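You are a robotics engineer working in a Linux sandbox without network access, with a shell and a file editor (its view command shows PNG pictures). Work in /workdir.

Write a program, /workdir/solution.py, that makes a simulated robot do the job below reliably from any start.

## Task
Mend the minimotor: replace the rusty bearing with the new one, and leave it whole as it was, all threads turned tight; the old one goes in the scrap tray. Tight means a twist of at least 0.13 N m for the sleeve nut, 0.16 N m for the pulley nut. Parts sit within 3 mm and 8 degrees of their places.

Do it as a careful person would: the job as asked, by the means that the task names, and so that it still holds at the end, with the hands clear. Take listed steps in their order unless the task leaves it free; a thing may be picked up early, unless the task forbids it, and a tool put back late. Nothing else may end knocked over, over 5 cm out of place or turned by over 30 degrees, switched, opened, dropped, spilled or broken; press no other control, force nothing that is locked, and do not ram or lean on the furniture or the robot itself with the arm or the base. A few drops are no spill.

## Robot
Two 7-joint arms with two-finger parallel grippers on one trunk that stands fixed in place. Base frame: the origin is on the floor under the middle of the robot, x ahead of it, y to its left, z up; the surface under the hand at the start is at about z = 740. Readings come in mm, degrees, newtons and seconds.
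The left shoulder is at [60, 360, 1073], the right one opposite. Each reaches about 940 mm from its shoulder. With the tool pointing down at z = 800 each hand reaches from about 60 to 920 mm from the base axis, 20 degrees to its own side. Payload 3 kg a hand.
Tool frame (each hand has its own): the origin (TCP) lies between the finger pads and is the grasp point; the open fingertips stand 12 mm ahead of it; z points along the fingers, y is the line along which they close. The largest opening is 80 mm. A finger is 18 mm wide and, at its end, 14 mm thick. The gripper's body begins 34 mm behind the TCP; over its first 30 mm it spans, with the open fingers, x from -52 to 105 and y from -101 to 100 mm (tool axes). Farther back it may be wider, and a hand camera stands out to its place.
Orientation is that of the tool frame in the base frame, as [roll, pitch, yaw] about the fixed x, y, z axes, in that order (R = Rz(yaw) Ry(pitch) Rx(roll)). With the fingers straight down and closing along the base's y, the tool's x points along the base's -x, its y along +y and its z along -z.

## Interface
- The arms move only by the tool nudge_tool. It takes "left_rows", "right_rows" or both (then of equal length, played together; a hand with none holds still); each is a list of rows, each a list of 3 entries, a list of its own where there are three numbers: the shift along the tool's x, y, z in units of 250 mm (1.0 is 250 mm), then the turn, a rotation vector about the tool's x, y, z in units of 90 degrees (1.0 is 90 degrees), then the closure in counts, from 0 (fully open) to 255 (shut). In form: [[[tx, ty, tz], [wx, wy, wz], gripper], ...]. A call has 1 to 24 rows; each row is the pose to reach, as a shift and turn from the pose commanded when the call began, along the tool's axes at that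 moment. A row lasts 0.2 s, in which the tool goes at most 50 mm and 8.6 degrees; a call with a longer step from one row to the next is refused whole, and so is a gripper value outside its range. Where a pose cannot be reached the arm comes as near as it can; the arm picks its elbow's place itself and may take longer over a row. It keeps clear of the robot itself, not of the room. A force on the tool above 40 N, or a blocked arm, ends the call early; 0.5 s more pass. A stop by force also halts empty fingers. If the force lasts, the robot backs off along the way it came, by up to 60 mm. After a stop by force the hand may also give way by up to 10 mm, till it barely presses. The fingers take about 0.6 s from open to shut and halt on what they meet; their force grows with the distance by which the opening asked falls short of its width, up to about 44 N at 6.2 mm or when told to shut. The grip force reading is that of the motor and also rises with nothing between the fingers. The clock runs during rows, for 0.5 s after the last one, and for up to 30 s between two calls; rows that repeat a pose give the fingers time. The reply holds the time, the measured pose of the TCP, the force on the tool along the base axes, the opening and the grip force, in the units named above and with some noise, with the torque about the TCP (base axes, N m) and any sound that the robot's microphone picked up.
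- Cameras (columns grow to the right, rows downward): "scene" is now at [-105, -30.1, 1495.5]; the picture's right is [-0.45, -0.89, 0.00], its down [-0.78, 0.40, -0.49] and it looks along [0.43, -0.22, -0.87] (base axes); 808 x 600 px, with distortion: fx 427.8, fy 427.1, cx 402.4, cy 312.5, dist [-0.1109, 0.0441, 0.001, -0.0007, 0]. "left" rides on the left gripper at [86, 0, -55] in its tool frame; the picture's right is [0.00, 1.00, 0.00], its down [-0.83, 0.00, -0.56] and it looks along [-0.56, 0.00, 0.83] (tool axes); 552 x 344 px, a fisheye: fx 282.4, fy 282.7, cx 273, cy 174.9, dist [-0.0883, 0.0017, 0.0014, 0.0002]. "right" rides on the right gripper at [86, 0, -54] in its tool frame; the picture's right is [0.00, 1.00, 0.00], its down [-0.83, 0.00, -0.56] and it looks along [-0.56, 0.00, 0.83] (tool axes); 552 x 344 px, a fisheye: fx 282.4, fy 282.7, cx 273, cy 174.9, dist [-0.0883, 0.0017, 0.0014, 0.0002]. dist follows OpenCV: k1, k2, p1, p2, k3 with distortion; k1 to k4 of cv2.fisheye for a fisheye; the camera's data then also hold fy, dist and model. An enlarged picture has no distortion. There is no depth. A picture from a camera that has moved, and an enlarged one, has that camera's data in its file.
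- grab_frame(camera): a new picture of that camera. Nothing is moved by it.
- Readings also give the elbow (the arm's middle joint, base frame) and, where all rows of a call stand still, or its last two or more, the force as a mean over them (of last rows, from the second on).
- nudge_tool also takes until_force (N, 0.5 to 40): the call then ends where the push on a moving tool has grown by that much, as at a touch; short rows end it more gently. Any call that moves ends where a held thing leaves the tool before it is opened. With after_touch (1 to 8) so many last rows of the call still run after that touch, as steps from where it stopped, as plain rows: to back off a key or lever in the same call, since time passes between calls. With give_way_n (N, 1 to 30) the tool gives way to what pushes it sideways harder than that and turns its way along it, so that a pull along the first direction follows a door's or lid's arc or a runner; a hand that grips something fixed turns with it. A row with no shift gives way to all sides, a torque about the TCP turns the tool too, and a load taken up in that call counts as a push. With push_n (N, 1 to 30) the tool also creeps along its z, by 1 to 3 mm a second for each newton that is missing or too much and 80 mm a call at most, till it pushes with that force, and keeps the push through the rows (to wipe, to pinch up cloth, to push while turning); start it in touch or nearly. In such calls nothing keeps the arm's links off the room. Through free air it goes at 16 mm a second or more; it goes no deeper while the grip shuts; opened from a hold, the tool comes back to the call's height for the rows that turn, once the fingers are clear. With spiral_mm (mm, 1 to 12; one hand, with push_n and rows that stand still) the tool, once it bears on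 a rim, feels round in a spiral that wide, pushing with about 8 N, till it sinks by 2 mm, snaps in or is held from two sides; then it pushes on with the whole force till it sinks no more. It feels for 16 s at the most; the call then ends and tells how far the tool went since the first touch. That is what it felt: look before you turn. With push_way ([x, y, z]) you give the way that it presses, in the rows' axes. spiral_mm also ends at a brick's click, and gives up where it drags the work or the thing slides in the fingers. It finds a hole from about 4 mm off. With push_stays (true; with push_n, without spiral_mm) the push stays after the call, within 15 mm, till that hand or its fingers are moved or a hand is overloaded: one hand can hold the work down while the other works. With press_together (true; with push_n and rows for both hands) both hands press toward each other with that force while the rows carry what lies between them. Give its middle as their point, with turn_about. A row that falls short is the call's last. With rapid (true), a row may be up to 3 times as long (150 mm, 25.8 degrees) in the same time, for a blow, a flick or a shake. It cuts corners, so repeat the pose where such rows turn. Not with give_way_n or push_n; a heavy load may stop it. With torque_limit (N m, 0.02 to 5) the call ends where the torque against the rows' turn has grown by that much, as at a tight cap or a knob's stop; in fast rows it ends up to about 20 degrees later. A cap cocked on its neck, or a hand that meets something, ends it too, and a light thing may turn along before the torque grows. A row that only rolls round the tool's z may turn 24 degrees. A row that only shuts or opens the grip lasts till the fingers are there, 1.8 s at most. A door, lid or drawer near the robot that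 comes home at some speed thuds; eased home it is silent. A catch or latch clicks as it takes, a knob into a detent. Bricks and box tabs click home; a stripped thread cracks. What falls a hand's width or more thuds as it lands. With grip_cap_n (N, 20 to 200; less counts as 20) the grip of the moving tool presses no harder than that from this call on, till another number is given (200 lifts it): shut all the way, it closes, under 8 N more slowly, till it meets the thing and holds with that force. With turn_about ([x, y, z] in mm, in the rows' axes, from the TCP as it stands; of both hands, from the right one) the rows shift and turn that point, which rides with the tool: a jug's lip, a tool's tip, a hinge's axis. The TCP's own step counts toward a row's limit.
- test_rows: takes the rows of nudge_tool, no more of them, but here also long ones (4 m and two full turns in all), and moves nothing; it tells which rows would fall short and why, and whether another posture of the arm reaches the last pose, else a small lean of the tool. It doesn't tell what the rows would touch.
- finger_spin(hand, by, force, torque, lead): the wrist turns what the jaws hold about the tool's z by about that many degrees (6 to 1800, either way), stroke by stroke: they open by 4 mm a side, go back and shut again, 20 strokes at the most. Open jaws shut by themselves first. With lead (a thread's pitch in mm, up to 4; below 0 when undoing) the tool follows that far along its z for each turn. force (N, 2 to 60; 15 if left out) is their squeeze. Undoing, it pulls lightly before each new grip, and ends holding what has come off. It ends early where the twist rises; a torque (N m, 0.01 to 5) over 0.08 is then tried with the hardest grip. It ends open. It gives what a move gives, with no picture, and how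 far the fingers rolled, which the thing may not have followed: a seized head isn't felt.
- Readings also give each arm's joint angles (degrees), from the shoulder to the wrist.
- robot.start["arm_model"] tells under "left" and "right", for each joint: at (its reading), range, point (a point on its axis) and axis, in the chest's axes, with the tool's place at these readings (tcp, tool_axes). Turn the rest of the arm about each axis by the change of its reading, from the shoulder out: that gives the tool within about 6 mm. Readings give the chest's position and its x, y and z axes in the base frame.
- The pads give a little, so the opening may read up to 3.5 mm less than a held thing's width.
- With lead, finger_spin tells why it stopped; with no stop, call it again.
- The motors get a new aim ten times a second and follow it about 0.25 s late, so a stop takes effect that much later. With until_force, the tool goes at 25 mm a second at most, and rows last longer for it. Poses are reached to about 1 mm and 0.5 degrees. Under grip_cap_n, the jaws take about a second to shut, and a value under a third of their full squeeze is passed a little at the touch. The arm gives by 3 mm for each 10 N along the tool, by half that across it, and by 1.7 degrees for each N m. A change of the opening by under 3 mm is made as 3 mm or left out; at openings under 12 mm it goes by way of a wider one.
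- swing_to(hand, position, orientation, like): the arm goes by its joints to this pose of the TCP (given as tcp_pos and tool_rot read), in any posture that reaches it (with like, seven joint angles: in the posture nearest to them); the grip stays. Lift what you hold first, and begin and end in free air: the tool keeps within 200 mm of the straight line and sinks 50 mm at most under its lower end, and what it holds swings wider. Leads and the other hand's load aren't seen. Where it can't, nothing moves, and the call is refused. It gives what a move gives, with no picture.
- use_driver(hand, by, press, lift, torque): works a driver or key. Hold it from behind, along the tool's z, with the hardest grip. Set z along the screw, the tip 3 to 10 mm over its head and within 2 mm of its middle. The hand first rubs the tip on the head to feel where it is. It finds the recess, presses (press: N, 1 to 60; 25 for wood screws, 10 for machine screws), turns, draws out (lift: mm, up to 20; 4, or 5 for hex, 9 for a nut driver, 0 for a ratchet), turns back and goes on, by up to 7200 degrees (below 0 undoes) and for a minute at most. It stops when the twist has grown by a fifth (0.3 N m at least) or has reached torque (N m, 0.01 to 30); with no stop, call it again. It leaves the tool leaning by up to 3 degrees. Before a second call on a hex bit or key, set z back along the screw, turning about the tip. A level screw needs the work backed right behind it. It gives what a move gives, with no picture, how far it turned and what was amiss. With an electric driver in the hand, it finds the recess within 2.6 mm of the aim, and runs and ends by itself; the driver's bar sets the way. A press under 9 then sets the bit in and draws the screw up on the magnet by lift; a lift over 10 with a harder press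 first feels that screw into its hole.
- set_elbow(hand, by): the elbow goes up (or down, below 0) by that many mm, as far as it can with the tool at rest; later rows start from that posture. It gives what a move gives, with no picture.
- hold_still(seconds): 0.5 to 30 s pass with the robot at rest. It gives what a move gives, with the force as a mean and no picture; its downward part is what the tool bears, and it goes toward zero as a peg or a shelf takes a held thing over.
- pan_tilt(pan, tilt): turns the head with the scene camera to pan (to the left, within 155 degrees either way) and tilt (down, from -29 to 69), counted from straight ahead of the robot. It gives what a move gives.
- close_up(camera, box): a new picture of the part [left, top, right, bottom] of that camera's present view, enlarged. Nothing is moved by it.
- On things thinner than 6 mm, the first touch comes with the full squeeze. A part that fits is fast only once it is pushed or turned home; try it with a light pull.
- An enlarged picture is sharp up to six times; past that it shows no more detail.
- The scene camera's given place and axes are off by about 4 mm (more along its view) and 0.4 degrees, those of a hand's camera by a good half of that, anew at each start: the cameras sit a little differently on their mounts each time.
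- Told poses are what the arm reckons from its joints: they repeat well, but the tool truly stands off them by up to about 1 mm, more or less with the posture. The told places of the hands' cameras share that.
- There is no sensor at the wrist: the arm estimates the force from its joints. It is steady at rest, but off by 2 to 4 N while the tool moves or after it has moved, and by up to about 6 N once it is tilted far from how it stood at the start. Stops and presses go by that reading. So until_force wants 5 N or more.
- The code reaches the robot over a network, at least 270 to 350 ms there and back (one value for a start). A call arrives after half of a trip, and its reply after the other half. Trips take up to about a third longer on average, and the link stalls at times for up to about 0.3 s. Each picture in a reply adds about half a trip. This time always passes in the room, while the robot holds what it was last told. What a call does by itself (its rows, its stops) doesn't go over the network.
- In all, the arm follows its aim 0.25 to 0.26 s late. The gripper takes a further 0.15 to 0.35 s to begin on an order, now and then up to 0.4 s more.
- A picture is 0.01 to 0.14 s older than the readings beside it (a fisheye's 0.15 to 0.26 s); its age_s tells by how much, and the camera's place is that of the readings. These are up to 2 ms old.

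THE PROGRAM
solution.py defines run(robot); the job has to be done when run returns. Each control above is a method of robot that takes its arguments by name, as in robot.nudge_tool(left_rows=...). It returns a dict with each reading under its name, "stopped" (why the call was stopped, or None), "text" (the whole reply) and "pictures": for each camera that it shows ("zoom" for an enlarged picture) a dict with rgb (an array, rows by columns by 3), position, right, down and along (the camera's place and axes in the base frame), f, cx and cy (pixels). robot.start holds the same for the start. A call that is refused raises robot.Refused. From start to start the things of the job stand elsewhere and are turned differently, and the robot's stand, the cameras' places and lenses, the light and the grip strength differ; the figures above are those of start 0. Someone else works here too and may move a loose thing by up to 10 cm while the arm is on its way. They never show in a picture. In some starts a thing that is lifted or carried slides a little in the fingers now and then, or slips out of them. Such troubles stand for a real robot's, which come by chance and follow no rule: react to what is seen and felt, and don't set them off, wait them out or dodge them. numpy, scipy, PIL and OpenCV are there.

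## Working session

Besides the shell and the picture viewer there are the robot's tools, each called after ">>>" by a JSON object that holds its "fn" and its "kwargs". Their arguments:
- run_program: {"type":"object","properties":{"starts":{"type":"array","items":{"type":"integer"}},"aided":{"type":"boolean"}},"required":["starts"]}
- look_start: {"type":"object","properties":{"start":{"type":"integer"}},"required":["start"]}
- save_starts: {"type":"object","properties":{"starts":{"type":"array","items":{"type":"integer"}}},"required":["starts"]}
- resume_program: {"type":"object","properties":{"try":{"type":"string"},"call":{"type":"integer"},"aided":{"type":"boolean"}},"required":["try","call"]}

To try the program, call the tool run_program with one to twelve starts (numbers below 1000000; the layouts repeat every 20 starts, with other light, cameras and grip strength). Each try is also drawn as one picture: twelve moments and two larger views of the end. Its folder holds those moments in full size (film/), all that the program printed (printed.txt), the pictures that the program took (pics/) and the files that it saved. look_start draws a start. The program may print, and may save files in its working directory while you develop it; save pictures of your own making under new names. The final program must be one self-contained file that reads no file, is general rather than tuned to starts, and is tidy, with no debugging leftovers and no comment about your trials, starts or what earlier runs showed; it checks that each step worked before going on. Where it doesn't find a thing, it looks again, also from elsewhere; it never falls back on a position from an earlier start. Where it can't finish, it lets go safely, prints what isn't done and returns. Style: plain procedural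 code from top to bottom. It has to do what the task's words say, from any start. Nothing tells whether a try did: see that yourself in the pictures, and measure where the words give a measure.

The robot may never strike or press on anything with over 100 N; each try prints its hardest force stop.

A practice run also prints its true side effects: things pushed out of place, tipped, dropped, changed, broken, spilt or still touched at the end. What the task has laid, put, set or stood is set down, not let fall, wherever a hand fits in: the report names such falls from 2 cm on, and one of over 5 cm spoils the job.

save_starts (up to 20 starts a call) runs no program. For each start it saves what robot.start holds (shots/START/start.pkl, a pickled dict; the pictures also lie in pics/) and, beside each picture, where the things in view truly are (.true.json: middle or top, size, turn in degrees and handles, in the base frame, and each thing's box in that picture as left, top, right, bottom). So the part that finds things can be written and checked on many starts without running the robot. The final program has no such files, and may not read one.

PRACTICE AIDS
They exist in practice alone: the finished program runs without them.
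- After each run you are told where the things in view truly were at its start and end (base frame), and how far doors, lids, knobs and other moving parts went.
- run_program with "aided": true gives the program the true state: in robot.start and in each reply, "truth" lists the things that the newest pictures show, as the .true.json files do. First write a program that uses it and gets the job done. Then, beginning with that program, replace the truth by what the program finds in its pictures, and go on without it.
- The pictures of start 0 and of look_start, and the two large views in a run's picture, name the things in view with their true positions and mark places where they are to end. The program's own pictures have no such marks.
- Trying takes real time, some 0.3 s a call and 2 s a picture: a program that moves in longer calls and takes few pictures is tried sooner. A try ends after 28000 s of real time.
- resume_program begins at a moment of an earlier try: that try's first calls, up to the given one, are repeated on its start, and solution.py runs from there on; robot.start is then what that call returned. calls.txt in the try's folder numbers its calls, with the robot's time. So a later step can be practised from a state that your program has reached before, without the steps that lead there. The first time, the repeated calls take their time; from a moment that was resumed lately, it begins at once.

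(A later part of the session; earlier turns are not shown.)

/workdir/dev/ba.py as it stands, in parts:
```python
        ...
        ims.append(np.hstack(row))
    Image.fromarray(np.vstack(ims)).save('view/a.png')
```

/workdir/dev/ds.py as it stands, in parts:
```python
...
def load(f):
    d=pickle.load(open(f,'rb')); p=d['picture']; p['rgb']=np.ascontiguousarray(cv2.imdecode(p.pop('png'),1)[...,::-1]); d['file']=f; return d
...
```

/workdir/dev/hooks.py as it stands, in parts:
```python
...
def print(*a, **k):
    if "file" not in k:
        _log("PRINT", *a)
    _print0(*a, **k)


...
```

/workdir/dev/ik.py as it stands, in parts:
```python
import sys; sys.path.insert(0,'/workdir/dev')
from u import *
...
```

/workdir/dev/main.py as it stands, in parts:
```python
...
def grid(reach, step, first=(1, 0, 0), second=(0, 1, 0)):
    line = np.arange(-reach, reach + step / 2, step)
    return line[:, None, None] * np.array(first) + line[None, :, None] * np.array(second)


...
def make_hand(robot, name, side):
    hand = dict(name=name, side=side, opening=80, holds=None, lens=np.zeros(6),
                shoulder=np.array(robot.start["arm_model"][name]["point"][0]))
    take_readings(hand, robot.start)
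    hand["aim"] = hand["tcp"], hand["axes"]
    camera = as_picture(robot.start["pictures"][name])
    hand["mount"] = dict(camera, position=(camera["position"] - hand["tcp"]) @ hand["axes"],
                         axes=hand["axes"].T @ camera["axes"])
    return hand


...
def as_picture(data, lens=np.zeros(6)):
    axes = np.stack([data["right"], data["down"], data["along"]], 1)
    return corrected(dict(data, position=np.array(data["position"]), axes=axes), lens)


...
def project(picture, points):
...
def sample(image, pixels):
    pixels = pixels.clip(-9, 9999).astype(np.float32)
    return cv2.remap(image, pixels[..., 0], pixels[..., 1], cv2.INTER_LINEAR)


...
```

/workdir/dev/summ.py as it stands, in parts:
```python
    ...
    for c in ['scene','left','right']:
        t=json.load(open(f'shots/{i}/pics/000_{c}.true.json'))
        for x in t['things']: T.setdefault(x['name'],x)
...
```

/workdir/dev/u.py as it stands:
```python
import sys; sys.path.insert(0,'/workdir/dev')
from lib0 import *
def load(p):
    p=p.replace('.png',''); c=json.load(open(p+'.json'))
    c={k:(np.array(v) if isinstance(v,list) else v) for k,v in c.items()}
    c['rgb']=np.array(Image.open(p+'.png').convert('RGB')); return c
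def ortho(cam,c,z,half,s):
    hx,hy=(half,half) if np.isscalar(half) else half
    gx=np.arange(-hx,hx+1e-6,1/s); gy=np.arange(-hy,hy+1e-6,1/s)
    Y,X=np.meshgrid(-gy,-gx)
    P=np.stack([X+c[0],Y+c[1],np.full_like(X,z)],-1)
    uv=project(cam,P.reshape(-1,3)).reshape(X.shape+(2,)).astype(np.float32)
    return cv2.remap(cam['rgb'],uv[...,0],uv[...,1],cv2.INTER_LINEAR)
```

>>> {"fn": "run_program", "kwargs": {"starts": [0,1,2,4,6,8,9,10,11,12,13,14], "aided": true}}

```text
start 0: the program ran to its end; ended at 304 s after 152 calls; force stops 0; side effects: none; picture: runs/023_start0/film.png
truly, at the start (base frame, mm): end shield middle [455.0, -5.0, 871.0], turned -90.0 degrees; drive pulley middle [455.0, -5.0, 911.0], turned -90.0 degrees; new bearing middle [338.0, -190.0, 763.0], turned 171.0 degrees; sleeve nut middle [455.0, 40.0, 885.0], turned -90.0 degrees; sleeve nut middle [455.0, -50.0, 885.0], turned -90.0 degrees; pulley nut middle [455.0, -5.0, 931.0], turned -90.0 degrees; rebuild scrap top [450.0, -260.0, 761.0], turned -90.0 degrees; minimotor leaflet middle [742.0, -201.0, 873.0], turned -96.0 degrees; minimotor body middle [467.0, -5.0, 846.0], turned -90.0 degrees; scrap tray middle [450.0, -260.0, 768.0], turned -90.0 degrees; bearing kit board middle [445.0, -5.0, 763.0], turned -90.0 degrees
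truly, at the end (base frame, mm): end shield middle [455.0, -5.0, 871.0], turned -90.0 degrees; shaft collar middle [514.0, 275.0, 763.0], turned -82.0 degrees; drive pulley middle [435.0, 276.0, 769.0], turned -90.0 degrees; new bearing middle [338.0, -190.0, 763.0], turned 171.0 degrees; sleeve nut middle [455.0, 40.0, 885.0], turned -90.0 degrees; sleeve nut middle [455.0, -50.0, 885.0], turned -90.0 degrees; pulley nut middle [356.0, 235.0, 764.0], turned 135.0 degrees; rebuild scrap top [450.0, -260.0, 761.0], turned -90.0 degrees; scrap tray middle [450.0, -260.0, 768.0], turned -90.0 degrees; crumpled work shirt middle [679.0, 482.0, 786.0], its own corners (two of the hem, then the upper outer ends) [[636.0, 383.0, 742.0], [655.0, 415.0, 741.0], [719.0, 385.0, 771.0], [705.0, 386.0, 744.0]], the middle of its top edge [700.0, 540.0, 819.0], 13% lying open
the collar doesn't stand where it was put; trying again
the collar doesn't stand where it was put; trying again
Stopped: the collar isn't to be made out in the fingers. Not done: take off the collar, take off the left sleeve nut, take off the right sleeve nut, take off the end shield, look at the rusty bearing, scrap the rusty bearing, press on the new bearing, look at the new bearing, put back the end shield, put back the right sleeve nut, put back the left sleeve nut, put back the collar, put back the pulley, put back the pulley nut.
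calls 152 clock 304.2

start 1: the program ran to its end; ended at 527 s after 234 calls; force stops 0; side effects: none; picture: runs/023_start1/film.png
truly, at the start (base frame, mm): end shield middle [505.0, 45.0, 871.0], turned -90.0 degrees; drive pulley middle [505.0, 45.0, 911.0], turned -90.0 degrees; new bearing middle [430.0, -131.0, 763.0], turned 150.0 degrees; sleeve nut middle [505.0, 90.0, 885.0], turned -90.0 degrees; sleeve nut middle [505.0, 0.0, 885.0], turned -90.0 degrees; pulley nut middle [505.0, 45.0, 931.0], turned -90.0 degrees; rebuild scrap top [538.0, -117.0, 761.0], turned -175.0 degrees; scrap tray middle [538.0, -117.0, 768.0], turned -175.0 degrees; minimotor leaflet middle [799.0, -124.0, 873.0], turned -85.0 degrees; minimotor body middle [517.0, 45.0, 846.0], turned -90.0 degrees
truly, at the end (base frame, mm): end shield middle [535.0, 209.0, 773.0], turned -89.0 degrees; shaft collar middle [566.0, 326.0, 763.0], turned -90.0 degrees; drive pulley middle [484.0, 324.0, 769.0], turned -92.0 degrees; new bearing middle [430.0, -131.0, 763.0], turned 150.0 degrees; sleeve nut middle [413.0, 227.0, 773.0], turned 46.0 degrees; sleeve nut middle [413.0, 175.0, 773.0], turned 16.0 degrees; pulley nut middle [407.0, 285.0, 764.0], turned 135.0 degrees; rusty bearing middle [505.0, 44.0, 872.0], turned -90.0 degrees; rebuild scrap top [538.0, -117.0, 761.0], turned -175.0 degrees; crumpled work shirt middle [729.0, 532.0, 786.0], its own corners (two of the hem, then the upper outer ends) [[686.0, 433.0, 742.0], [705.0, 465.0, 741.0], [769.0, 435.0, 771.0], [755.0, 436.0, 744.0]], the middle of its top edge [750.0, 590.0, 819.0], 13% lying open
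the pulley doesn't stand where it was put; trying again
Stopped: there is no room for the hand at the rusty bearing. Not done: scrap the rusty bearing, press on the new bearing, look at the new bearing, put back the end shield, put back the right sleeve nut, put back the left sleeve nut, put back the collar, put back the pulley, put back the pulley nut.
calls 234 clock 527.2

start 2: the program ran to its end; ended at 178 s after 74 calls; force stops 0; side effects: none; picture: runs/023_start2/film.png
truly, at the start (base frame, mm): end shield middle [505.0, -5.0, 871.0], turned -90.0 degrees; drive pulley middle [505.0, -5.0, 911.0], turned -90.0 degrees; new bearing middle [416.0, -241.0, 763.0], turned 54.0 degrees; sleeve nut middle [505.0, 40.0, 885.0], turned -90.0 degrees; sleeve nut middle [505.0, -50.0, 885.0], turned -90.0 degrees; pulley nut middle [505.0, -5.0, 931.0], turned -90.0 degrees; rebuild scrap top [526.0, -187.0, 761.0], turned -178.0 degrees; scrap tray middle [526.0, -187.0, 768.0], turned -178.0 degrees; minimotor body middle [517.0, -5.0, 846.0], turned -90.0 degrees; minimotor leaflet middle [765.0, -208.0, 873.0], turned -91.0 degrees
truly, at the end (base frame, mm): end shield middle [505.0, -4.0, 871.0], turned -90.0 degrees; shaft collar middle [505.0, -4.0, 893.0], turned -90.0 degrees; drive pulley middle [505.0, -4.0, 911.0], turned -90.0 degrees; new bearing middle [416.0, -241.0, 763.0], turned 54.0 degrees; sleeve nut middle [505.0, 41.0, 885.0], turned -90.0 degrees; sleeve nut middle [505.0, -49.0, 885.0], turned -90.0 degrees; pulley nut middle [421.0, 56.0, 764.0], turned -176.0 degrees; rebuild scrap top [526.0, -187.0, 761.0], turned -178.0 degrees; crumpled work shirt middle [729.0, 482.0, 786.0], its own corners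 (two of the hem, then the upper outer ends) [[686.0, 384.0, 742.0], [704.0, 415.0, 741.0], [768.0, 385.0, 771.0], [754.0, 386.0, 744.0]], the middle of its top edge [750.0, 540.0, 819.0], 13% lying open
the pulley nut slipped out; trying again
Stopped: there is no room for the hand at the pulley nut. Not done: take off the pulley nut, take off the pulley, take off the collar, take off the left sleeve nut, take off the right sleeve nut, take off the end shield, look at the rusty bearing, scrap the rusty bearing, press on the new bearing, look at the new bearing, put back the end shield, put back the right sleeve nut, put back the left sleeve nut, put back the collar, put back the pulley, put back the pulley nut.
calls 74 clock 178.2

start 4: the program ran to its end; ended at 6 s after 3 calls; force stops 0; side effects: none; picture: runs/023_start4/film.png
truly, at the start (base frame, mm): end shield middle [455.0, 195.0, 871.0], turned -90.0 degrees; drive pulley middle [455.0, 195.0, 911.0], turned -90.0 degrees; new bearing middle [498.0, 68.0, 763.0], turned -71.0 degrees; sleeve nut middle [455.0, 240.0, 885.0], turned -90.0 degrees; sleeve nut middle [455.0, 150.0, 885.0], turned -90.0 degrees; pulley nut middle [455.0, 195.0, 931.0], turned -90.0 degrees; rebuild scrap top [450.0, -60.0, 761.0], turned -90.0 degrees
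truly, at the end (base frame, mm): end shield middle [455.0, 195.0, 871.0], turned -90.0 degrees; shaft collar middle [455.0, 195.0, 893.0], turned -90.0 degrees; drive pulley middle [455.0, 195.0, 911.0], turned -90.0 degrees; new bearing middle [498.0, 68.0, 763.0], turned -71.0 degrees; sleeve nut middle [455.0, 240.0, 885.0], turned -90.0 degrees; sleeve nut middle [455.0, 150.0, 885.0], turned -90.0 degrees; pulley nut middle [455.0, 195.0, 931.0], turned -90.0 degrees; rebuild scrap top [450.0, -60.0, 761.0], turned -90.0 degrees; minimotor body middle [467.0, 195.0, 846.0], turned -90.0 degrees
Stopped: the right hand was stopped on its way. Not done: find the motor, take off the pulley nut, take off the pulley, take off the collar, take off the left sleeve nut, take off the right sleeve nut, take off the end shield, look at the rusty bearing, scrap the rusty bearing, press on the new bearing, look at the new bearing, put back the end shield, put back the right sleeve nut, put back the left sleeve nut, put back the collar, put back the pulley, put back the pulley nut.
The right hand stays where it is: the right hand was stopped on its way
calls 3 clock 6.1

start 6: the program ran to its end; ended at 483 s after 197 calls; force stops 0; side effects: none; picture: runs/023_start6/film.png
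truly, at the start (base frame, mm): end shield middle [555.0, 145.0, 871.0], turned -90.0 degrees; drive pulley middle [555.0, 145.0, 911.0], turned -90.0 degrees; new bearing middle [564.0, 16.0, 763.0], turned -102.0 degrees; sleeve nut middle [555.0, 190.0, 885.0], turned -90.0 degrees; sleeve nut middle [555.0, 100.0, 885.0], turned -90.0 degrees; pulley nut middle [555.0, 145.0, 931.0], turned -90.0 degrees; rebuild scrap top [444.0, -21.0, 761.0], turned -33.0 degrees; minimotor body middle [567.0, 145.0, 846.0], turned -90.0 degrees
truly, at the end (base frame, mm): end shield middle [555.0, 144.0, 871.0], turned -90.0 degrees; shaft collar middle [615.0, 426.0, 763.0], turned -89.0 degrees; drive pulley middle [535.0, 426.0, 769.0], turned -90.0 degrees; new bearing middle [564.0, 16.0, 763.0], turned -102.0 degrees; sleeve nut middle [463.0, 327.0, 773.0], turned 46.0 degrees; sleeve nut middle [462.0, 274.0, 773.0], turned 44.0 degrees; pulley nut middle [457.0, 385.0, 764.0], turned 135.0 degrees; rebuild scrap top [444.0, -21.0, 761.0], turned -33.0 degrees
the right sleeve nut doesn't stand where it was put; trying again
Stopped: the right sleeve nut isn't to be made out in the fingers. Not done: take off the right sleeve nut, take off the end shield, look at the rusty bearing, scrap the rusty bearing, press on the new bearing, look at the new bearing, put back the end shield, put back the right sleeve nut, put back the left sleeve nut, put back the collar, put back the pulley, put back the pulley nut.
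calls 197 clock 482.3

start 8: the program ran to its end; ended at 346 s after 147 calls; force stops 0; side effects: none; picture: runs/023_start8/film.png
truly, at the start (base frame, mm): end shield middle [455.0, -5.0, 871.0], turned -90.0 degrees; drive pulley middle [455.0, -5.0, 911.0], turned -90.0 degrees; new bearing middle [335.0, -152.0, 763.0], turned 48.0 degrees; sleeve nut middle [455.0, 40.0, 885.0], turned -90.0 degrees; sleeve nut middle [455.0, -50.0, 885.0], turned -90.0 degrees; pulley nut middle [455.0, -5.0, 931.0], turned -90.0 degrees; rebuild scrap top [509.0, -148.0, 761.0], turned 21.0 degrees; scrap tray middle [509.0, -148.0, 768.0], turned 21.0 degrees; minimotor body middle [467.0, -5.0, 846.0], turned -90.0 degrees; minimotor leaflet middle [753.0, -177.0, 873.0], turned -89.0 degrees; bearing kit board middle [445.0, -5.0, 763.0], turned -90.0 degrees
truly, at the end (base frame, mm): end shield middle [455.0, -5.0, 871.0], turned -90.0 degrees; shaft collar middle [516.0, 276.0, 763.0], turned -90.0 degrees; drive pulley middle [434.0, 275.0, 769.0], turned -89.0 degrees; new bearing middle [335.0, -152.0, 763.0], turned 48.0 degrees; sleeve nut middle [363.0, 178.0, 773.0], turned 43.0 degrees; sleeve nut middle [455.0, -50.0, 885.0], turned -90.0 degrees; pulley nut middle [357.0, 235.0, 764.0], turned 135.0 degrees; rebuild scrap top [509.0, -148.0, 761.0], turned 21.0 degrees; crumpled work shirt middle [679.0, 482.0, 786.0], its own corners (two of the hem, then the upper outer ends) [[636.0, 384.0, 742.0], [654.0, 415.0, 741.0], [718.0, 385.0, 771.0], [704.0, 386.0, 744.0]], the middle of its top edge [700.0, 540.0, 819.0], 13% lying open; shop towel middle [696.0, -532.0, 756.0], its own corners [[722.0, -554.0, 741.0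], [756.0, -465.0, 772.0], [716.0, -425.0, 741.0], [598.0, -639.0, 741.0]], 27% lying open
Stopped: the left sleeve nut isn't to be made out in the fingers. Not done: take off the left sleeve nut, take off the right sleeve nut, take off the end shield, look at the rusty bearing, scrap the rusty bearing, press on the new bearing, look at the new bearing, put back the end shield, put back the right sleeve nut, put back the left sleeve nut, put back the collar, put back the pulley, put back the pulley nut.
calls 147 clock 345.4

start 9: the program ran to its end; ended at 7 s after 3 calls; force stops 1, the hardest at 46 N; side effects: none; picture: runs/023_start9/film.png
truly, at the start (base frame, mm): end shield middle [505.0, 195.0, 871.0], turned -90.0 degrees; drive pulley middle [505.0, 195.0, 911.0], turned -90.0 degrees; new bearing middle [411.0, 71.0, 763.0], turned 95.0 degrees; sleeve nut middle [505.0, 240.0, 885.0], turned -90.0 degrees; sleeve nut middle [505.0, 150.0, 885.0], turned -90.0 degrees; pulley nut middle [505.0, 195.0, 931.0], turned -90.0 degrees; rebuild scrap top [500.0, -60.0, 761.0], turned -90.0 degrees; minimotor body middle [517.0, 195.0, 846.0], turned -90.0 degrees
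truly, at the end (base frame, mm): end shield middle [505.0, 195.0, 871.0], turned -90.0 degrees; shaft collar middle [505.0, 195.0, 893.0], turned -90.0 degrees; drive pulley middle [505.0, 195.0, 911.0], turned -90.0 degrees; new bearing middle [411.0, 71.0, 763.0], turned 95.0 degrees; sleeve nut middle [505.0, 240.0, 885.0], turned -90.0 degrees; sleeve nut middle [505.0, 150.0, 885.0], turned -90.0 degrees; pulley nut middle [505.0, 195.0, 931.0], turned -90.0 degrees; rebuild scrap top [500.0, -60.0, 761.0], turned -90.0 degrees; minimotor body middle [517.0, 195.0, 846.0], turned -90.0 degrees
Stopped: the right hand was stopped on its way. Not done: find the motor, take off the pulley nut, take off the pulley, take off the collar, take off the left sleeve nut, take off the right sleeve nut, take off the end shield, look at the rusty bearing, scrap the rusty bearing, press on the new bearing, look at the new bearing, put back the end shield, put back the right sleeve nut, put back the left sleeve nut, put back the collar, put back the pulley, put back the pulley nut.
The right hand stays where it is: the right hand was stopped on its way
calls 3 clock 6.8

start 10: the program ran to its end; ended at 8 s after 3 calls; force stops 1, the hardest at 46 N; side effects: none; picture: runs/023_start10/film.png
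truly, at the start (base frame, mm): end shield middle [455.0, 195.0, 871.0], turned -90.0 degrees; drive pulley middle [455.0, 195.0, 911.0], turned -90.0 degrees; new bearing middle [473.0, 41.0, 763.0], turned 45.0 degrees; sleeve nut middle [455.0, 240.0, 885.0], turned -90.0 degrees; sleeve nut middle [455.0, 150.0, 885.0], turned -90.0 degrees; pulley nut middle [455.0, 195.0, 931.0], turned -90.0 degrees; rebuild scrap top [450.0, -60.0, 761.0], turned -90.0 degrees; minimotor body middle [467.0, 195.0, 846.0], turned -90.0 degrees; scrap tray middle [450.0, -60.0, 768.0], turned -90.0 degrees; bearing kit board middle [445.0, 195.0, 763.0], turned -90.0 degrees; minimotor leaflet middle [763.0, 98.0, 873.0], turned -101.0 degrees
truly, at the end (base frame, mm): end shield middle [455.0, 195.0, 871.0], turned -90.0 degrees; shaft collar middle [455.0, 195.0, 893.0], turned -90.0 degrees; drive pulley middle [455.0, 195.0, 911.0], turned -90.0 degrees; new bearing middle [473.0, 41.0, 763.0], turned 45.0 degrees; sleeve nut middle [455.0, 240.0, 885.0], turned -90.0 degrees; sleeve nut middle [455.0, 150.0, 885.0], turned -90.0 degrees; pulley nut middle [455.0, 195.0, 931.0], turned -90.0 degrees; rebuild scrap top [450.0, -60.0, 761.0], turned -90.0 degrees; minimotor body middle [467.0, 195.0, 846.0], turned -90.0 degrees
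Stopped: the right hand was stopped on its way. Not done: find the motor, take off the pulley nut, take off the pulley, take off the collar, take off the left sleeve nut, take off the right sleeve nut, take off the end shield, look at the rusty bearing, scrap the rusty bearing, press on the new bearing, look at the new bearing, put back the end shield, put back the right sleeve nut, put back the left sleeve nut, put back the collar, put back the pulley, put back the pulley nut.
The right hand stays where it is: the right hand was stopped on its way
calls 3 clock 7.5

start 11: the program ran to its end; ended at 566 s after 246 calls; force stops 0; side effects: none; picture: runs/023_start11/film.png
truly, at the start (base frame, mm): end shield middle [455.0, 95.0, 871.0], turned -90.0 degrees; drive pulley middle [455.0, 95.0, 911.0], turned -90.0 degrees; new bearing middle [490.0, -10.0, 763.0], turned -172.0 degrees; sleeve nut middle [455.0, 140.0, 885.0], turned -90.0 degrees; sleeve nut middle [455.0, 50.0, 885.0], turned -90.0 degrees; pulley nut middle [455.0, 95.0, 931.0], turned -90.0 degrees; rebuild scrap top [404.0, -118.0, 761.0], turned 121.0 degrees; minimotor leaflet middle [722.0, -2.0, 873.0], turned -90.0 degrees; minimotor body middle [467.0, 95.0, 846.0], turned -90.0 degrees
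truly, at the end (base frame, mm): end shield middle [485.0, 259.0, 773.0], turned -90.0 degrees; drive pulley middle [434.0, 375.0, 769.0], turned -89.0 degrees; new bearing middle [490.0, -10.0, 763.0], turned -172.0 degrees; sleeve nut middle [363.0, 277.0, 773.0], turned 45.0 degrees; sleeve nut middle [362.0, 225.0, 773.0], turned 44.0 degrees; pulley nut middle [357.0, 335.0, 764.0], turned 153.0 degrees; rusty bearing middle [402.0, -117.0, 767.0], turned -90.0 degrees; rebuild scrap top [404.0, -118.0, 761.0], turned 121.0 degrees; crumpled work shirt middle [678.0, 582.0, 786.0], its own corners (two of the hem, then the upper outer ends) [[636.0, 484.0, 742.0], [654.0, 515.0, 741.0], [718.0, 485.0, 771.0], [704.0, 486.0, 744.0]], the middle of its top edge [700.0, 640.0, 819.0], 13% lying open; shop towel middle [696.0, -432.0, 756.0], its own corners [[722.0, -454.0, 741.0], [756.0, -365.0, 772.0], [716.0, -325.0, 741.0], [597.0, -539.0, 741.0]], 27% lying open
the pulley nut doesn't stand where it was put; trying again
Stopped: there is no room for the hand at the new bearing. Not done: press on the new bearing, look at the new bearing, put back the end shield, put back the right sleeve nut, put back the left sleeve nut, put back the collar, put back the pulley, put back the pulley nut.
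calls 246 clock 566.1

start 12: the program ran to its end; ended at 226 s after 103 calls; force stops 0; side effects: none; picture: runs/023_start12/film.png
truly, at the start (base frame, mm): end shield middle [455.0, 45.0, 871.0], turned -90.0 degrees; drive pulley middle [455.0, 45.0, 911.0], turned -90.0 degrees; new bearing middle [501.0, -59.0, 763.0], turned -12.0 degrees; sleeve nut middle [455.0, 90.0, 885.0], turned -90.0 degrees; sleeve nut middle [455.0, 0.0, 885.0], turned -90.0 degrees; pulley nut middle [455.0, 45.0, 931.0], turned -90.0 degrees; rebuild scrap top [450.0, -210.0, 761.0], turned -90.0 degrees; minimotor body middle [467.0, 45.0, 846.0], turned -90.0 degrees; scrap tray middle [450.0, -210.0, 768.0], turned -90.0 degrees; minimotor leaflet middle [758.0, -30.0, 873.0], turned -84.0 degrees; bearing kit board middle [445.0, 45.0, 763.0], turned -90.0 degrees
truly, at the end (base frame, mm): end shield middle [455.0, 45.0, 871.0], turned -90.0 degrees; shaft collar middle [455.0, 45.0, 893.0], turned -90.0 degrees; drive pulley middle [455.0, 45.0, 911.0], turned -90.0 degrees; new bearing middle [501.0, -59.0, 763.0], turned -12.0 degrees; sleeve nut middle [455.0, 90.0, 885.0], turned -90.0 degrees; sleeve nut middle [455.0, 0.0, 885.0], turned -90.0 degrees; pulley nut middle [357.0, 285.0, 764.0], turned 159.0 degrees; rebuild scrap top [450.0, -210.0, 761.0], turned -90.0 degrees; crumpled work shirt middle [679.0, 532.0, 786.0], its own corners (two of the hem, then the upper outer ends) [[636.0, 434.0, 742.0], [654.0, 465.0, 741.0], [718.0, 435.0, 771.0], [704.0, 436.0, 744.0]], the middle of its top edge [700.0, 590.0, 819.0], 13% lying open; scrap tray middle [450.0, -210.0, 768.0], turned -90.0 degrees; shop towel middle [696.0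, -482.0, 756.0], its own corners [[722.0, -504.0, 741.0], [756.0, -415.0, 772.0], [716.0, -375.0, 741.0], [597.0, -589.0, 741.0]], 27% lying open
the pulley nut doesn't stand where it was put; trying again
Stopped: the pulley nut isn't to be made out in the fingers. Not done: take off the pulley nut, take off the pulley, take off the collar, take off the left sleeve nut, take off the right sleeve nut, take off the end shield, look at the rusty bearing, scrap the rusty bearing, press on the new bearing, look at the new bearing, put back the end shield, put back the right sleeve nut, put back the left sleeve nut, put back the collar, put back the pulley, put back the pulley nut.
calls 103 clock 225.5

start 13: the program ran to its end; ended at 8 s after 3 calls; force stops 0; side effects: none; picture: runs/023_start13/film.png
truly, at the start (base frame, mm): end shield middle [455.0, 195.0, 871.0], turned -90.0 degrees; drive pulley middle [455.0, 195.0, 911.0], turned -90.0 degrees; new bearing middle [528.0, 94.0, 763.0], turned -155.0 degrees; sleeve nut middle [455.0, 240.0, 885.0], turned -90.0 degrees; sleeve nut middle [455.0, 150.0, 885.0], turned -90.0 degrees; pulley nut middle [455.0, 195.0, 931.0], turned -90.0 degrees; rebuild scrap top [450.0, -60.0, 761.0], turned -90.0 degrees; minimotor body middle [467.0, 195.0, 846.0], turned -90.0 degrees; scrap tray middle [450.0, -60.0, 768.0], turned -90.0 degrees; minimotor leaflet middle [751.0, 8.0, 873.0], turned -97.0 degrees; bearing kit board middle [445.0, 195.0, 763.0], turned -90.0 degrees
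truly, at the end (base frame, mm): end shield middle [455.0, 195.0, 871.0], turned -90.0 degrees; shaft collar middle [455.0, 195.0, 893.0], turned -90.0 degrees; drive pulley middle [455.0, 195.0, 911.0], turned -90.0 degrees; new bearing middle [528.0, 94.0, 763.0], turned -155.0 degrees; sleeve nut middle [455.0, 240.0, 885.0], turned -90.0 degrees; sleeve nut middle [455.0, 150.0, 885.0], turned -90.0 degrees; pulley nut middle [455.0, 195.0, 931.0], turned -90.0 degrees; rebuild scrap top [450.0, -60.0, 761.0], turned -90.0 degrees; minimotor body middle [467.0, 195.0, 846.0], turned -90.0 degrees; shop towel middle [696.0, -333.0, 756.0], its own corners [[722.0, -354.0, 741.0], [756.0, -266.0, 772.0], [716.0, -225.0, 741.0], [597.0, -439.0, 741.0]], 27% lying open
Stopped: the right hand was stopped on its way. Not done: find the motor, take off the pulley nut, take off the pulley, take off the collar, take off the left sleeve nut, take off the right sleeve nut, take off the end shield, look at the rusty bearing, scrap the rusty bearing, press on the new bearing, look at the new bearing, put back the end shield, put back the right sleeve nut, put back the left sleeve nut, put back the collar, put back the pulley, put back the pulley nut.
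The right hand stays where it is: the right hand was stopped on its way
calls 3 clock 7.7

start 14: the program ran to its end; ended at 266 s after 124 calls; force stops 0; side effects: none; picture: runs/023_start14/film.png
truly, at the start (base frame, mm): end shield middle [455.0, 95.0, 871.0], turned -90.0 degrees; drive pulley middle [455.0, 95.0, 911.0], turned -90.0 degrees; new bearing middle [332.0, 28.0, 763.0], turned -90.0 degrees; sleeve nut middle [455.0, 140.0, 885.0], turned -90.0 degrees; sleeve nut middle [455.0, 50.0, 885.0], turned -90.0 degrees; pulley nut middle [455.0, 95.0, 931.0], turned -90.0 degrees; rebuild scrap top [370.0, -131.0, 761.0], turned 24.0 degrees; minimotor leaflet middle [735.0, -84.0, 873.0], turned -90.0 degrees
truly, at the end (base frame, mm): end shield middle [455.0, 95.0, 871.0], turned -90.0 degrees; shaft collar middle [514.0, 376.0, 763.0], turned -90.0 degrees; drive pulley middle [434.0, 375.0, 769.0], turned -85.0 degrees; new bearing middle [332.0, 28.0, 763.0], turned -90.0 degrees; sleeve nut middle [454.0, 140.0, 885.0], turned -90.0 degrees; sleeve nut middle [455.0, 50.0, 885.0], turned -90.0 degrees; pulley nut middle [356.0, 335.0, 764.0], turned 135.0 degrees; rebuild scrap top [370.0, -131.0, 761.0], turned 24.0 degrees; crumpled work shirt middle [678.0, 582.0, 786.0], its own corners (two of the hem, then the upper outer ends) [[636.0, 484.0, 742.0], [654.0, 515.0, 741.0], [718.0, 485.0, 771.0], [704.0, 486.0, 744.0]], the middle of its top edge [700.0, 640.0, 819.0], 13% lying open; shop towel middle [696.0, -432.0, 756.0], its own corners [[722.0, -454.0, 741.0], [756.0, -365.0, 772.0], [716.0, -325.0, 741.0], [597.0, -539.0, 741.0]], 27% lying open
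the pulley slipped out; trying again
Stopped: the collar isn't to be made out in the fingers. Not done: take off the collar, take off the left sleeve nut, take off the right sleeve nut, take off the end shield, look at the rusty bearing, scrap the rusty bearing, press on the new bearing, look at the new bearing, put back the end shield, put back the right sleeve nut, put back the left sleeve nut, put back the collar, put back the pulley, put back the pulley nut.
calls 124 clock 265.9
```

```bash
cd /workdir; for s in 4 9 10 13; do cut -c1-420 runs/023_start$s/log.txt | sed -n 2,3p; done; python3 - <<'E'
import pickle
for i in range(20):
    s=pickle.load(open(f'shots/{i}/start.pkl','rb')); print(i,s['left_tcp_pos'],s['right_tcp_pos'],s['left_tool_rot'],s['right_tool_rot'],s['right_joint angles'])
E
```

```text
   1    2.9 . r 13r  [443.6, -390.9, 1128.5] [180.0, 0.0, 180.0] F [0.0, 2.2, 0.3] M [-0.22, 0.07, 0.01] w 80.0 g 0.1 j7 2.0 STOP stopped in row 11 (right hand): the arm was blocked; the commanded pose is now the measured one 
   1    2.9 PRINT Stopped: the right hand was stopped on its way. Not done: find the motor, take off the pulley nut, take off the pulley, take off the collar, take off the left sleeve nut, take off the right sleeve nut, take off the end shield, look at the rusty bearing, scrap the rusty bearing, press on the new bearing, look at the new bearing, put back the end shield, put back the right sleeve nut, put back the lef
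   1    2.9 . r 13r  [430.5, -397.3, 1126.4] [179.7, -0.3, -179.7] F [-0.5, 0.0, 2.8] M [0.09, -0.05, 0.05] w 80.0 g 0.0 j7 1.0 STOP stopped in row 12 (right hand): the arm was blocked; the commanded pose is now the measured one 
   1    2.9 PRINT Stopped: the right hand was stopped on its way. Not done: find the motor, take off the pulley nut, take off the pulley, take off the collar, take off the left sleeve nut, take off the right sleeve nut, take off the end shield, look at the rusty bearing, scrap the rusty bearing, press on the new bearing, look at the new bearing, put back the end shield, put back the right sleeve nut, put back the lef
   1    3.6 . r 14r  [451.8, -333.4, 1119.4] [179.9, 0.0, 180.0] F [-1.9, -0.4, 0.6] M [0.05, -0.17, 0.06] w 79.9 g 0.0 j7 7.5 STOP stopped in row 11 (right hand): the arm was blocked; the commanded pose is now the measured one 
   1    3.6 PRINT Stopped: the right hand was stopped on its way. Not done: find the motor, take off the pulley nut, take off the pulley, take off the collar, take off the left sleeve nut, take off the right sleeve nut, take off the end shield, look at the rusty bearing, scrap the rusty bearing, press on the new bearing, look at the new bearing, put back the end shield, put back the right sleeve nut, put back the lef
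   1    3.6 . r 15r  [454.9, -300.8, 1117.5] [180.0, 0.0, 180.0] F [1.3, 0.8, -3.1] M [-0.27, 0.1, 0.02] w 79.9 g 0.1 j7 11.7 STOP stopped in row 11 (right hand): the arm was blocked (forearm on something outside); the commanded pose is now the measured one 
   1    3.6 PRINT Stopped: the right hand was stopped on its way. Not done: find the motor, take off the pulley nut, take off the pulley, take off the collar, take off the left sleeve nut, take off the right sleeve nut, take off the end shield, look at the rusty bearing, scrap the rusty bearing, press on the new bearing, look at the new bearing, put back the end shield, put back the right sleeve nut, put back the lef
0 [503.0, 134.4, 1160.0] [591.5, -292.5, 1122.7] [179.9, -0.1, 180.0] [180.0, 0.0, -180.0] [4.0, -4.0, 3.2, 115.6, 0.3, 68.4, 7.1]
1 [597.0, 271.7, 1141.0] [574.5, -209.2, 1150.3] [180.0, 0.0, -180.0] [-180.0, 0.0, 180.0] [11.4, -4.6, 4.8, 112.2, 0.4, 72.4, 16.0]
2 [525.0, 207.3, 1154.9] [492.6, -251.5, 1144.4] [180.0, 0.0, -179.9] [180.0, -0.1, -180.0] [7.8, -20.4, 5.6, 129.2, 2.1, 71.2, 12.3]
3 [566.6, 297.9, 1213.8] [495.7, -170.9, 1152.2] [180.0, 0.0, -180.0] [180.0, 0.0, -180.0] [12.4, -15.6, 10.0, 123.3, 2.8, 72.0, 21.1]
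4 [440.4, 381.2, 1217.6] [535.1, -83.3, 1218.1] [180.0, 0.0, -180.0] [180.0, 0.0, 180.0] [25.4, -2.2, 4.7, 99.5, 0.2, 82.7, 30.1]
5 [490.7, 226.8, 1205.4] [555.7, -119.0, 1177.0] [180.0, 0.0, -180.0] [180.0, 0.0, 180.0] [20.0, -2.2, 5.8, 105.5, 0.2, 76.7, 25.7]
6 [405.1, 331.6, 1185.5] [567.6, -42.3, 1219.4] [-179.9, 0.0, -179.9] [-179.9, 0.1, 180.0] [26.8, 7.2, 5.7, 87.6, -0.8, 85.2, 32.5]
7 [440.0, 292.0, 1172.3] [678.2, -124.0, 1136.7] [180.0, -0.1, -180.0] [-180.0, 0.0, 180.0] [16.5, 19.1, 5.3, 83.3, -1.8, 77.7, 21.9]
8 [498.7, 171.1, 1193.4] [477.7, -191.0, 1133.3] [179.9, 0.1, -179.9] [-180.0, 0.0, -179.9] [12.1, -19.4, 8.9, 129.8, 3.1, 69.4, 19.3]
9 [408.8, 322.6, 1218.6] [479.7, -74.2, 1214.0] [-180.0, 0.0, 180.0] [-179.8, -0.1, -179.9] [24.7, -9.8, 8.7, 108.4, 1.4, 81.4, 33.0]
10 [405.1, 332.0, 1125.1] [521.8, -33.4, 1151.4] [180.0, 0.1, 180.0] [179.9, 0.0, -179.9] [30.1, 0.6, 5.1, 105.9, 0.0, 73.5, 35.2]
11 [493.7, 288.2, 1156.7] [666.6, -202.3, 1155.2] [-180.0, 0.0, -179.9] [-180.0, 0.1, -180.0] [10.2, 11.9, 4.9, 90.8, -1.0, 77.2, 15.2]
12 [472.5, 203.7, 1140.8] [577.6, -258.4, 1130.2] [-180.0, 0.0, -180.0] [-180.0, 0.0, -179.9] [5.7, -5.6, 5.2, 116.3, 0.5, 69.4, 10.6]
13 [497.3, 451.3, 1145.5] [517.4, 7.3, 1141.7] [-179.9, 0.0, 179.9] [180.0, 0.0, 180.0] [33.7, 4.6, 5.2, 102.4, -0.4, 73.1, 39.1]
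14 [567.5, 289.5, 1219.8] [613.1, -158.7, 1171.7] [180.0, 0.0, 179.9] [180.0, 0.0, -179.9] [15.5, 4.7, 4.6, 97.8, -0.4, 77.5, 20.2]
15 [551.2, 270.7, 1221.6] [647.5, -208.6, 1137.5] [180.0, 0.1, -179.9] [-180.0, 0.0, 179.9] [10.0, 8.3, 4.8, 98.2, -0.7, 73.6, 15.0]
16 [478.1, 256.4, 1223.5] [504.1, -150.8, 1187.9] [-180.0, 0.1, -179.9] [-180.0, 0.0, -179.9] [16.4, -13.0, 7.9, 115.6, 1.8, 77.3, 23.7]
17 [606.4, 321.2, 1172.8] [548.1, -141.9, 1226.6] [-180.0, 0.0, 180.0] [-180.0, 0.0, -180.0] [18.8, -4.9, 5.0, 101.4, 0.4, 83.5, 23.8]
18 [540.3, 198.6, 1172.0] [584.3, -356.1, 1195.8] [-180.0, 0.1, 179.9] [180.0, 0.0, 180.0] [2.0, -6.9, -1.5, 108.2, -0.2, 78.8, 0.6]
19 [505.1, 207.3, 1124.8] [639.7, -230.3, 1190.6] [-180.0, 0.0, 180.0] [180.0, 0.0, 180.0] [8.0, 5.8, 4.8, 93.6, -0.5, 80.6, 12.9]
```

View /workdir/runs/023_start9/film.png

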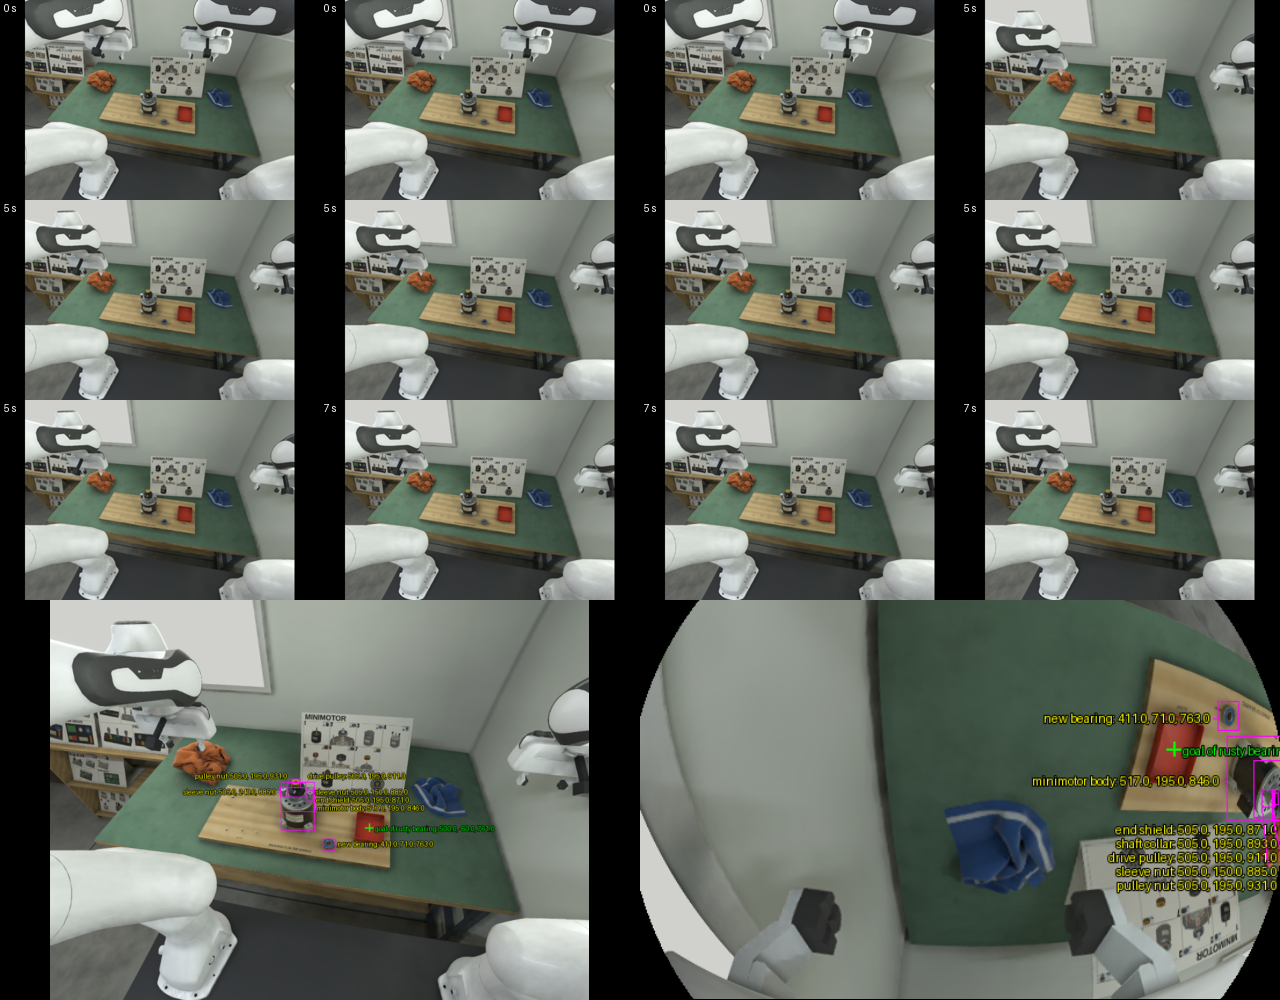

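```bash
cd /workdir; cat > /tmp/w.py <<'E'
import sys,pickle,json; sys.path.insert(0,'/workdir/dev')
from main import *
tiles=[]
for i in (4,9,13,10,0,18):
    s=pickle.load(open(f'shots/{i}/start.pkl','rb')); T={}
    for c in ['scene','left','right']:
        for x in json.load(open(f'shots/{i}/pics/000_{c}.true.json'))['things']: T.setdefault(x['name'],x)
    m=np.array(T['end shield']['centre']); p=as_picture(s['pictures']['scene'])
    G=np.r_[m[:2],740]+grid(900,3,(-1,0,0),(0,-1,0))
    im=sample(p['rgb'],project(p,G))[150:450,:,::-1].copy()
    for k in range(-800,801,100):
        cv2.line(im,(300-k//3,0),(300-k//3,300),(0,255,255) if k else (0,0,255),1); cv2.putText(im,str(k),(300-k//3-15,295),0,0.35,(255,255,255))
    cv2.putText(im,f'{i} {m[:2]}',(5,15),0,0.5,(255,255,255)); tiles.append(im)
cv2.imwrite('view/a.png',np.vstack([np.hstack(tiles[:2]),np.hstack(tiles[2:4]),np.hstack(tiles[4:])]))
E
python3 /tmp/w.py; sed -n 1,60p dev/ik.py
```

```text
import sys; sys.path.insert(0,'/workdir/dev')
from u import *
from scipy.optimize import least_squares
st=pickle.load(open('/workdir/shots/0/start.pkl','rb')); AM=st['arm_model']; CH=np.array(st['chest position'])
def fk(h,q):
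    m=AM[h]; R=np.eye(3); t=np.zeros(3); pts=[]
    rs=Rot.from_rotvec(np.array(m['axis'])*(np.array(q)-m['at'])[:,None],degrees=True).as_matrix()
    for r,p in zip(rs,np.array(m['point'])):
        pts.append(R@p+t+CH)
        t=t+R@(p-r@p); R=R@r
    return R@np.array(m['tcp'])+t+CH, R@np.array(m['tool_axes']).T, pts
def ik(h,p,R,q0=None):
    m=AM[h]; lo,hi=np.array(m['range']).T+np.array([[4],[-4]])
    q0=np.array(m['at']) if q0 is None else q0
    def f(q):
        a,B,_=fk(h,q); return np.r_[a-p,5*Rot.from_matrix(R.T@B).as_rotvec(degrees=True),0.01*q[2],0.002*q[4]]
    r=least_squares(f,np.clip(q0,lo+1e-3,hi-1e-3),bounds=(lo,hi),max_nfev=40); return r.x,np.linalg.norm(r.fun[:6])
def tilted(yaw,t):
    return down(yaw,0)@Rot.from_euler('y',t,degrees=True).as_matrix()
if __name__=='__main__':
    np.set_printoptions(precision=0, suppress=True, linewidth=200)
    print(np.round(tilted(0,42),2), np.round(down(0,42),2))
    for h,ps,yaws in (('left',[(455,-5,885),(555,195,885),(455,195,885),(555,-5,885),(485,160,790),(585,360,790)],range(-240,91,30)),('right',[(455,-5,870),(555,195,870),(455,195,870),(555,-5,870),(330,-200,772),(330,100,772),(560,-250,772),(600,100,772)],range(-90,241,30))):
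        for p in ps:
            out=[]
            for yaw in yaws:
                q0=np.array(AM[h]['at']); az=np.degrees(np.arctan2(p[1]-AM[h]['point'][0][1],p[0]-60))
                q0[6]=(yaw-az) if h=='left' else -(yaw-az); q0[0]=-az if h=='left' else az
                q,e=ik(h,np.array(p,float),tilted(yaw,42),q0); m=AM[h]; lo,hi=np.array(m['range']).T
                out.append('%d:%s'%(yaw,'x' if e>1 else '%d(j%d)'%(min(np.minimum(q-lo,hi-q)),np.minimum(q-lo,hi-q).argmin()+1)))
            print(h,p,' '.join(out))
```

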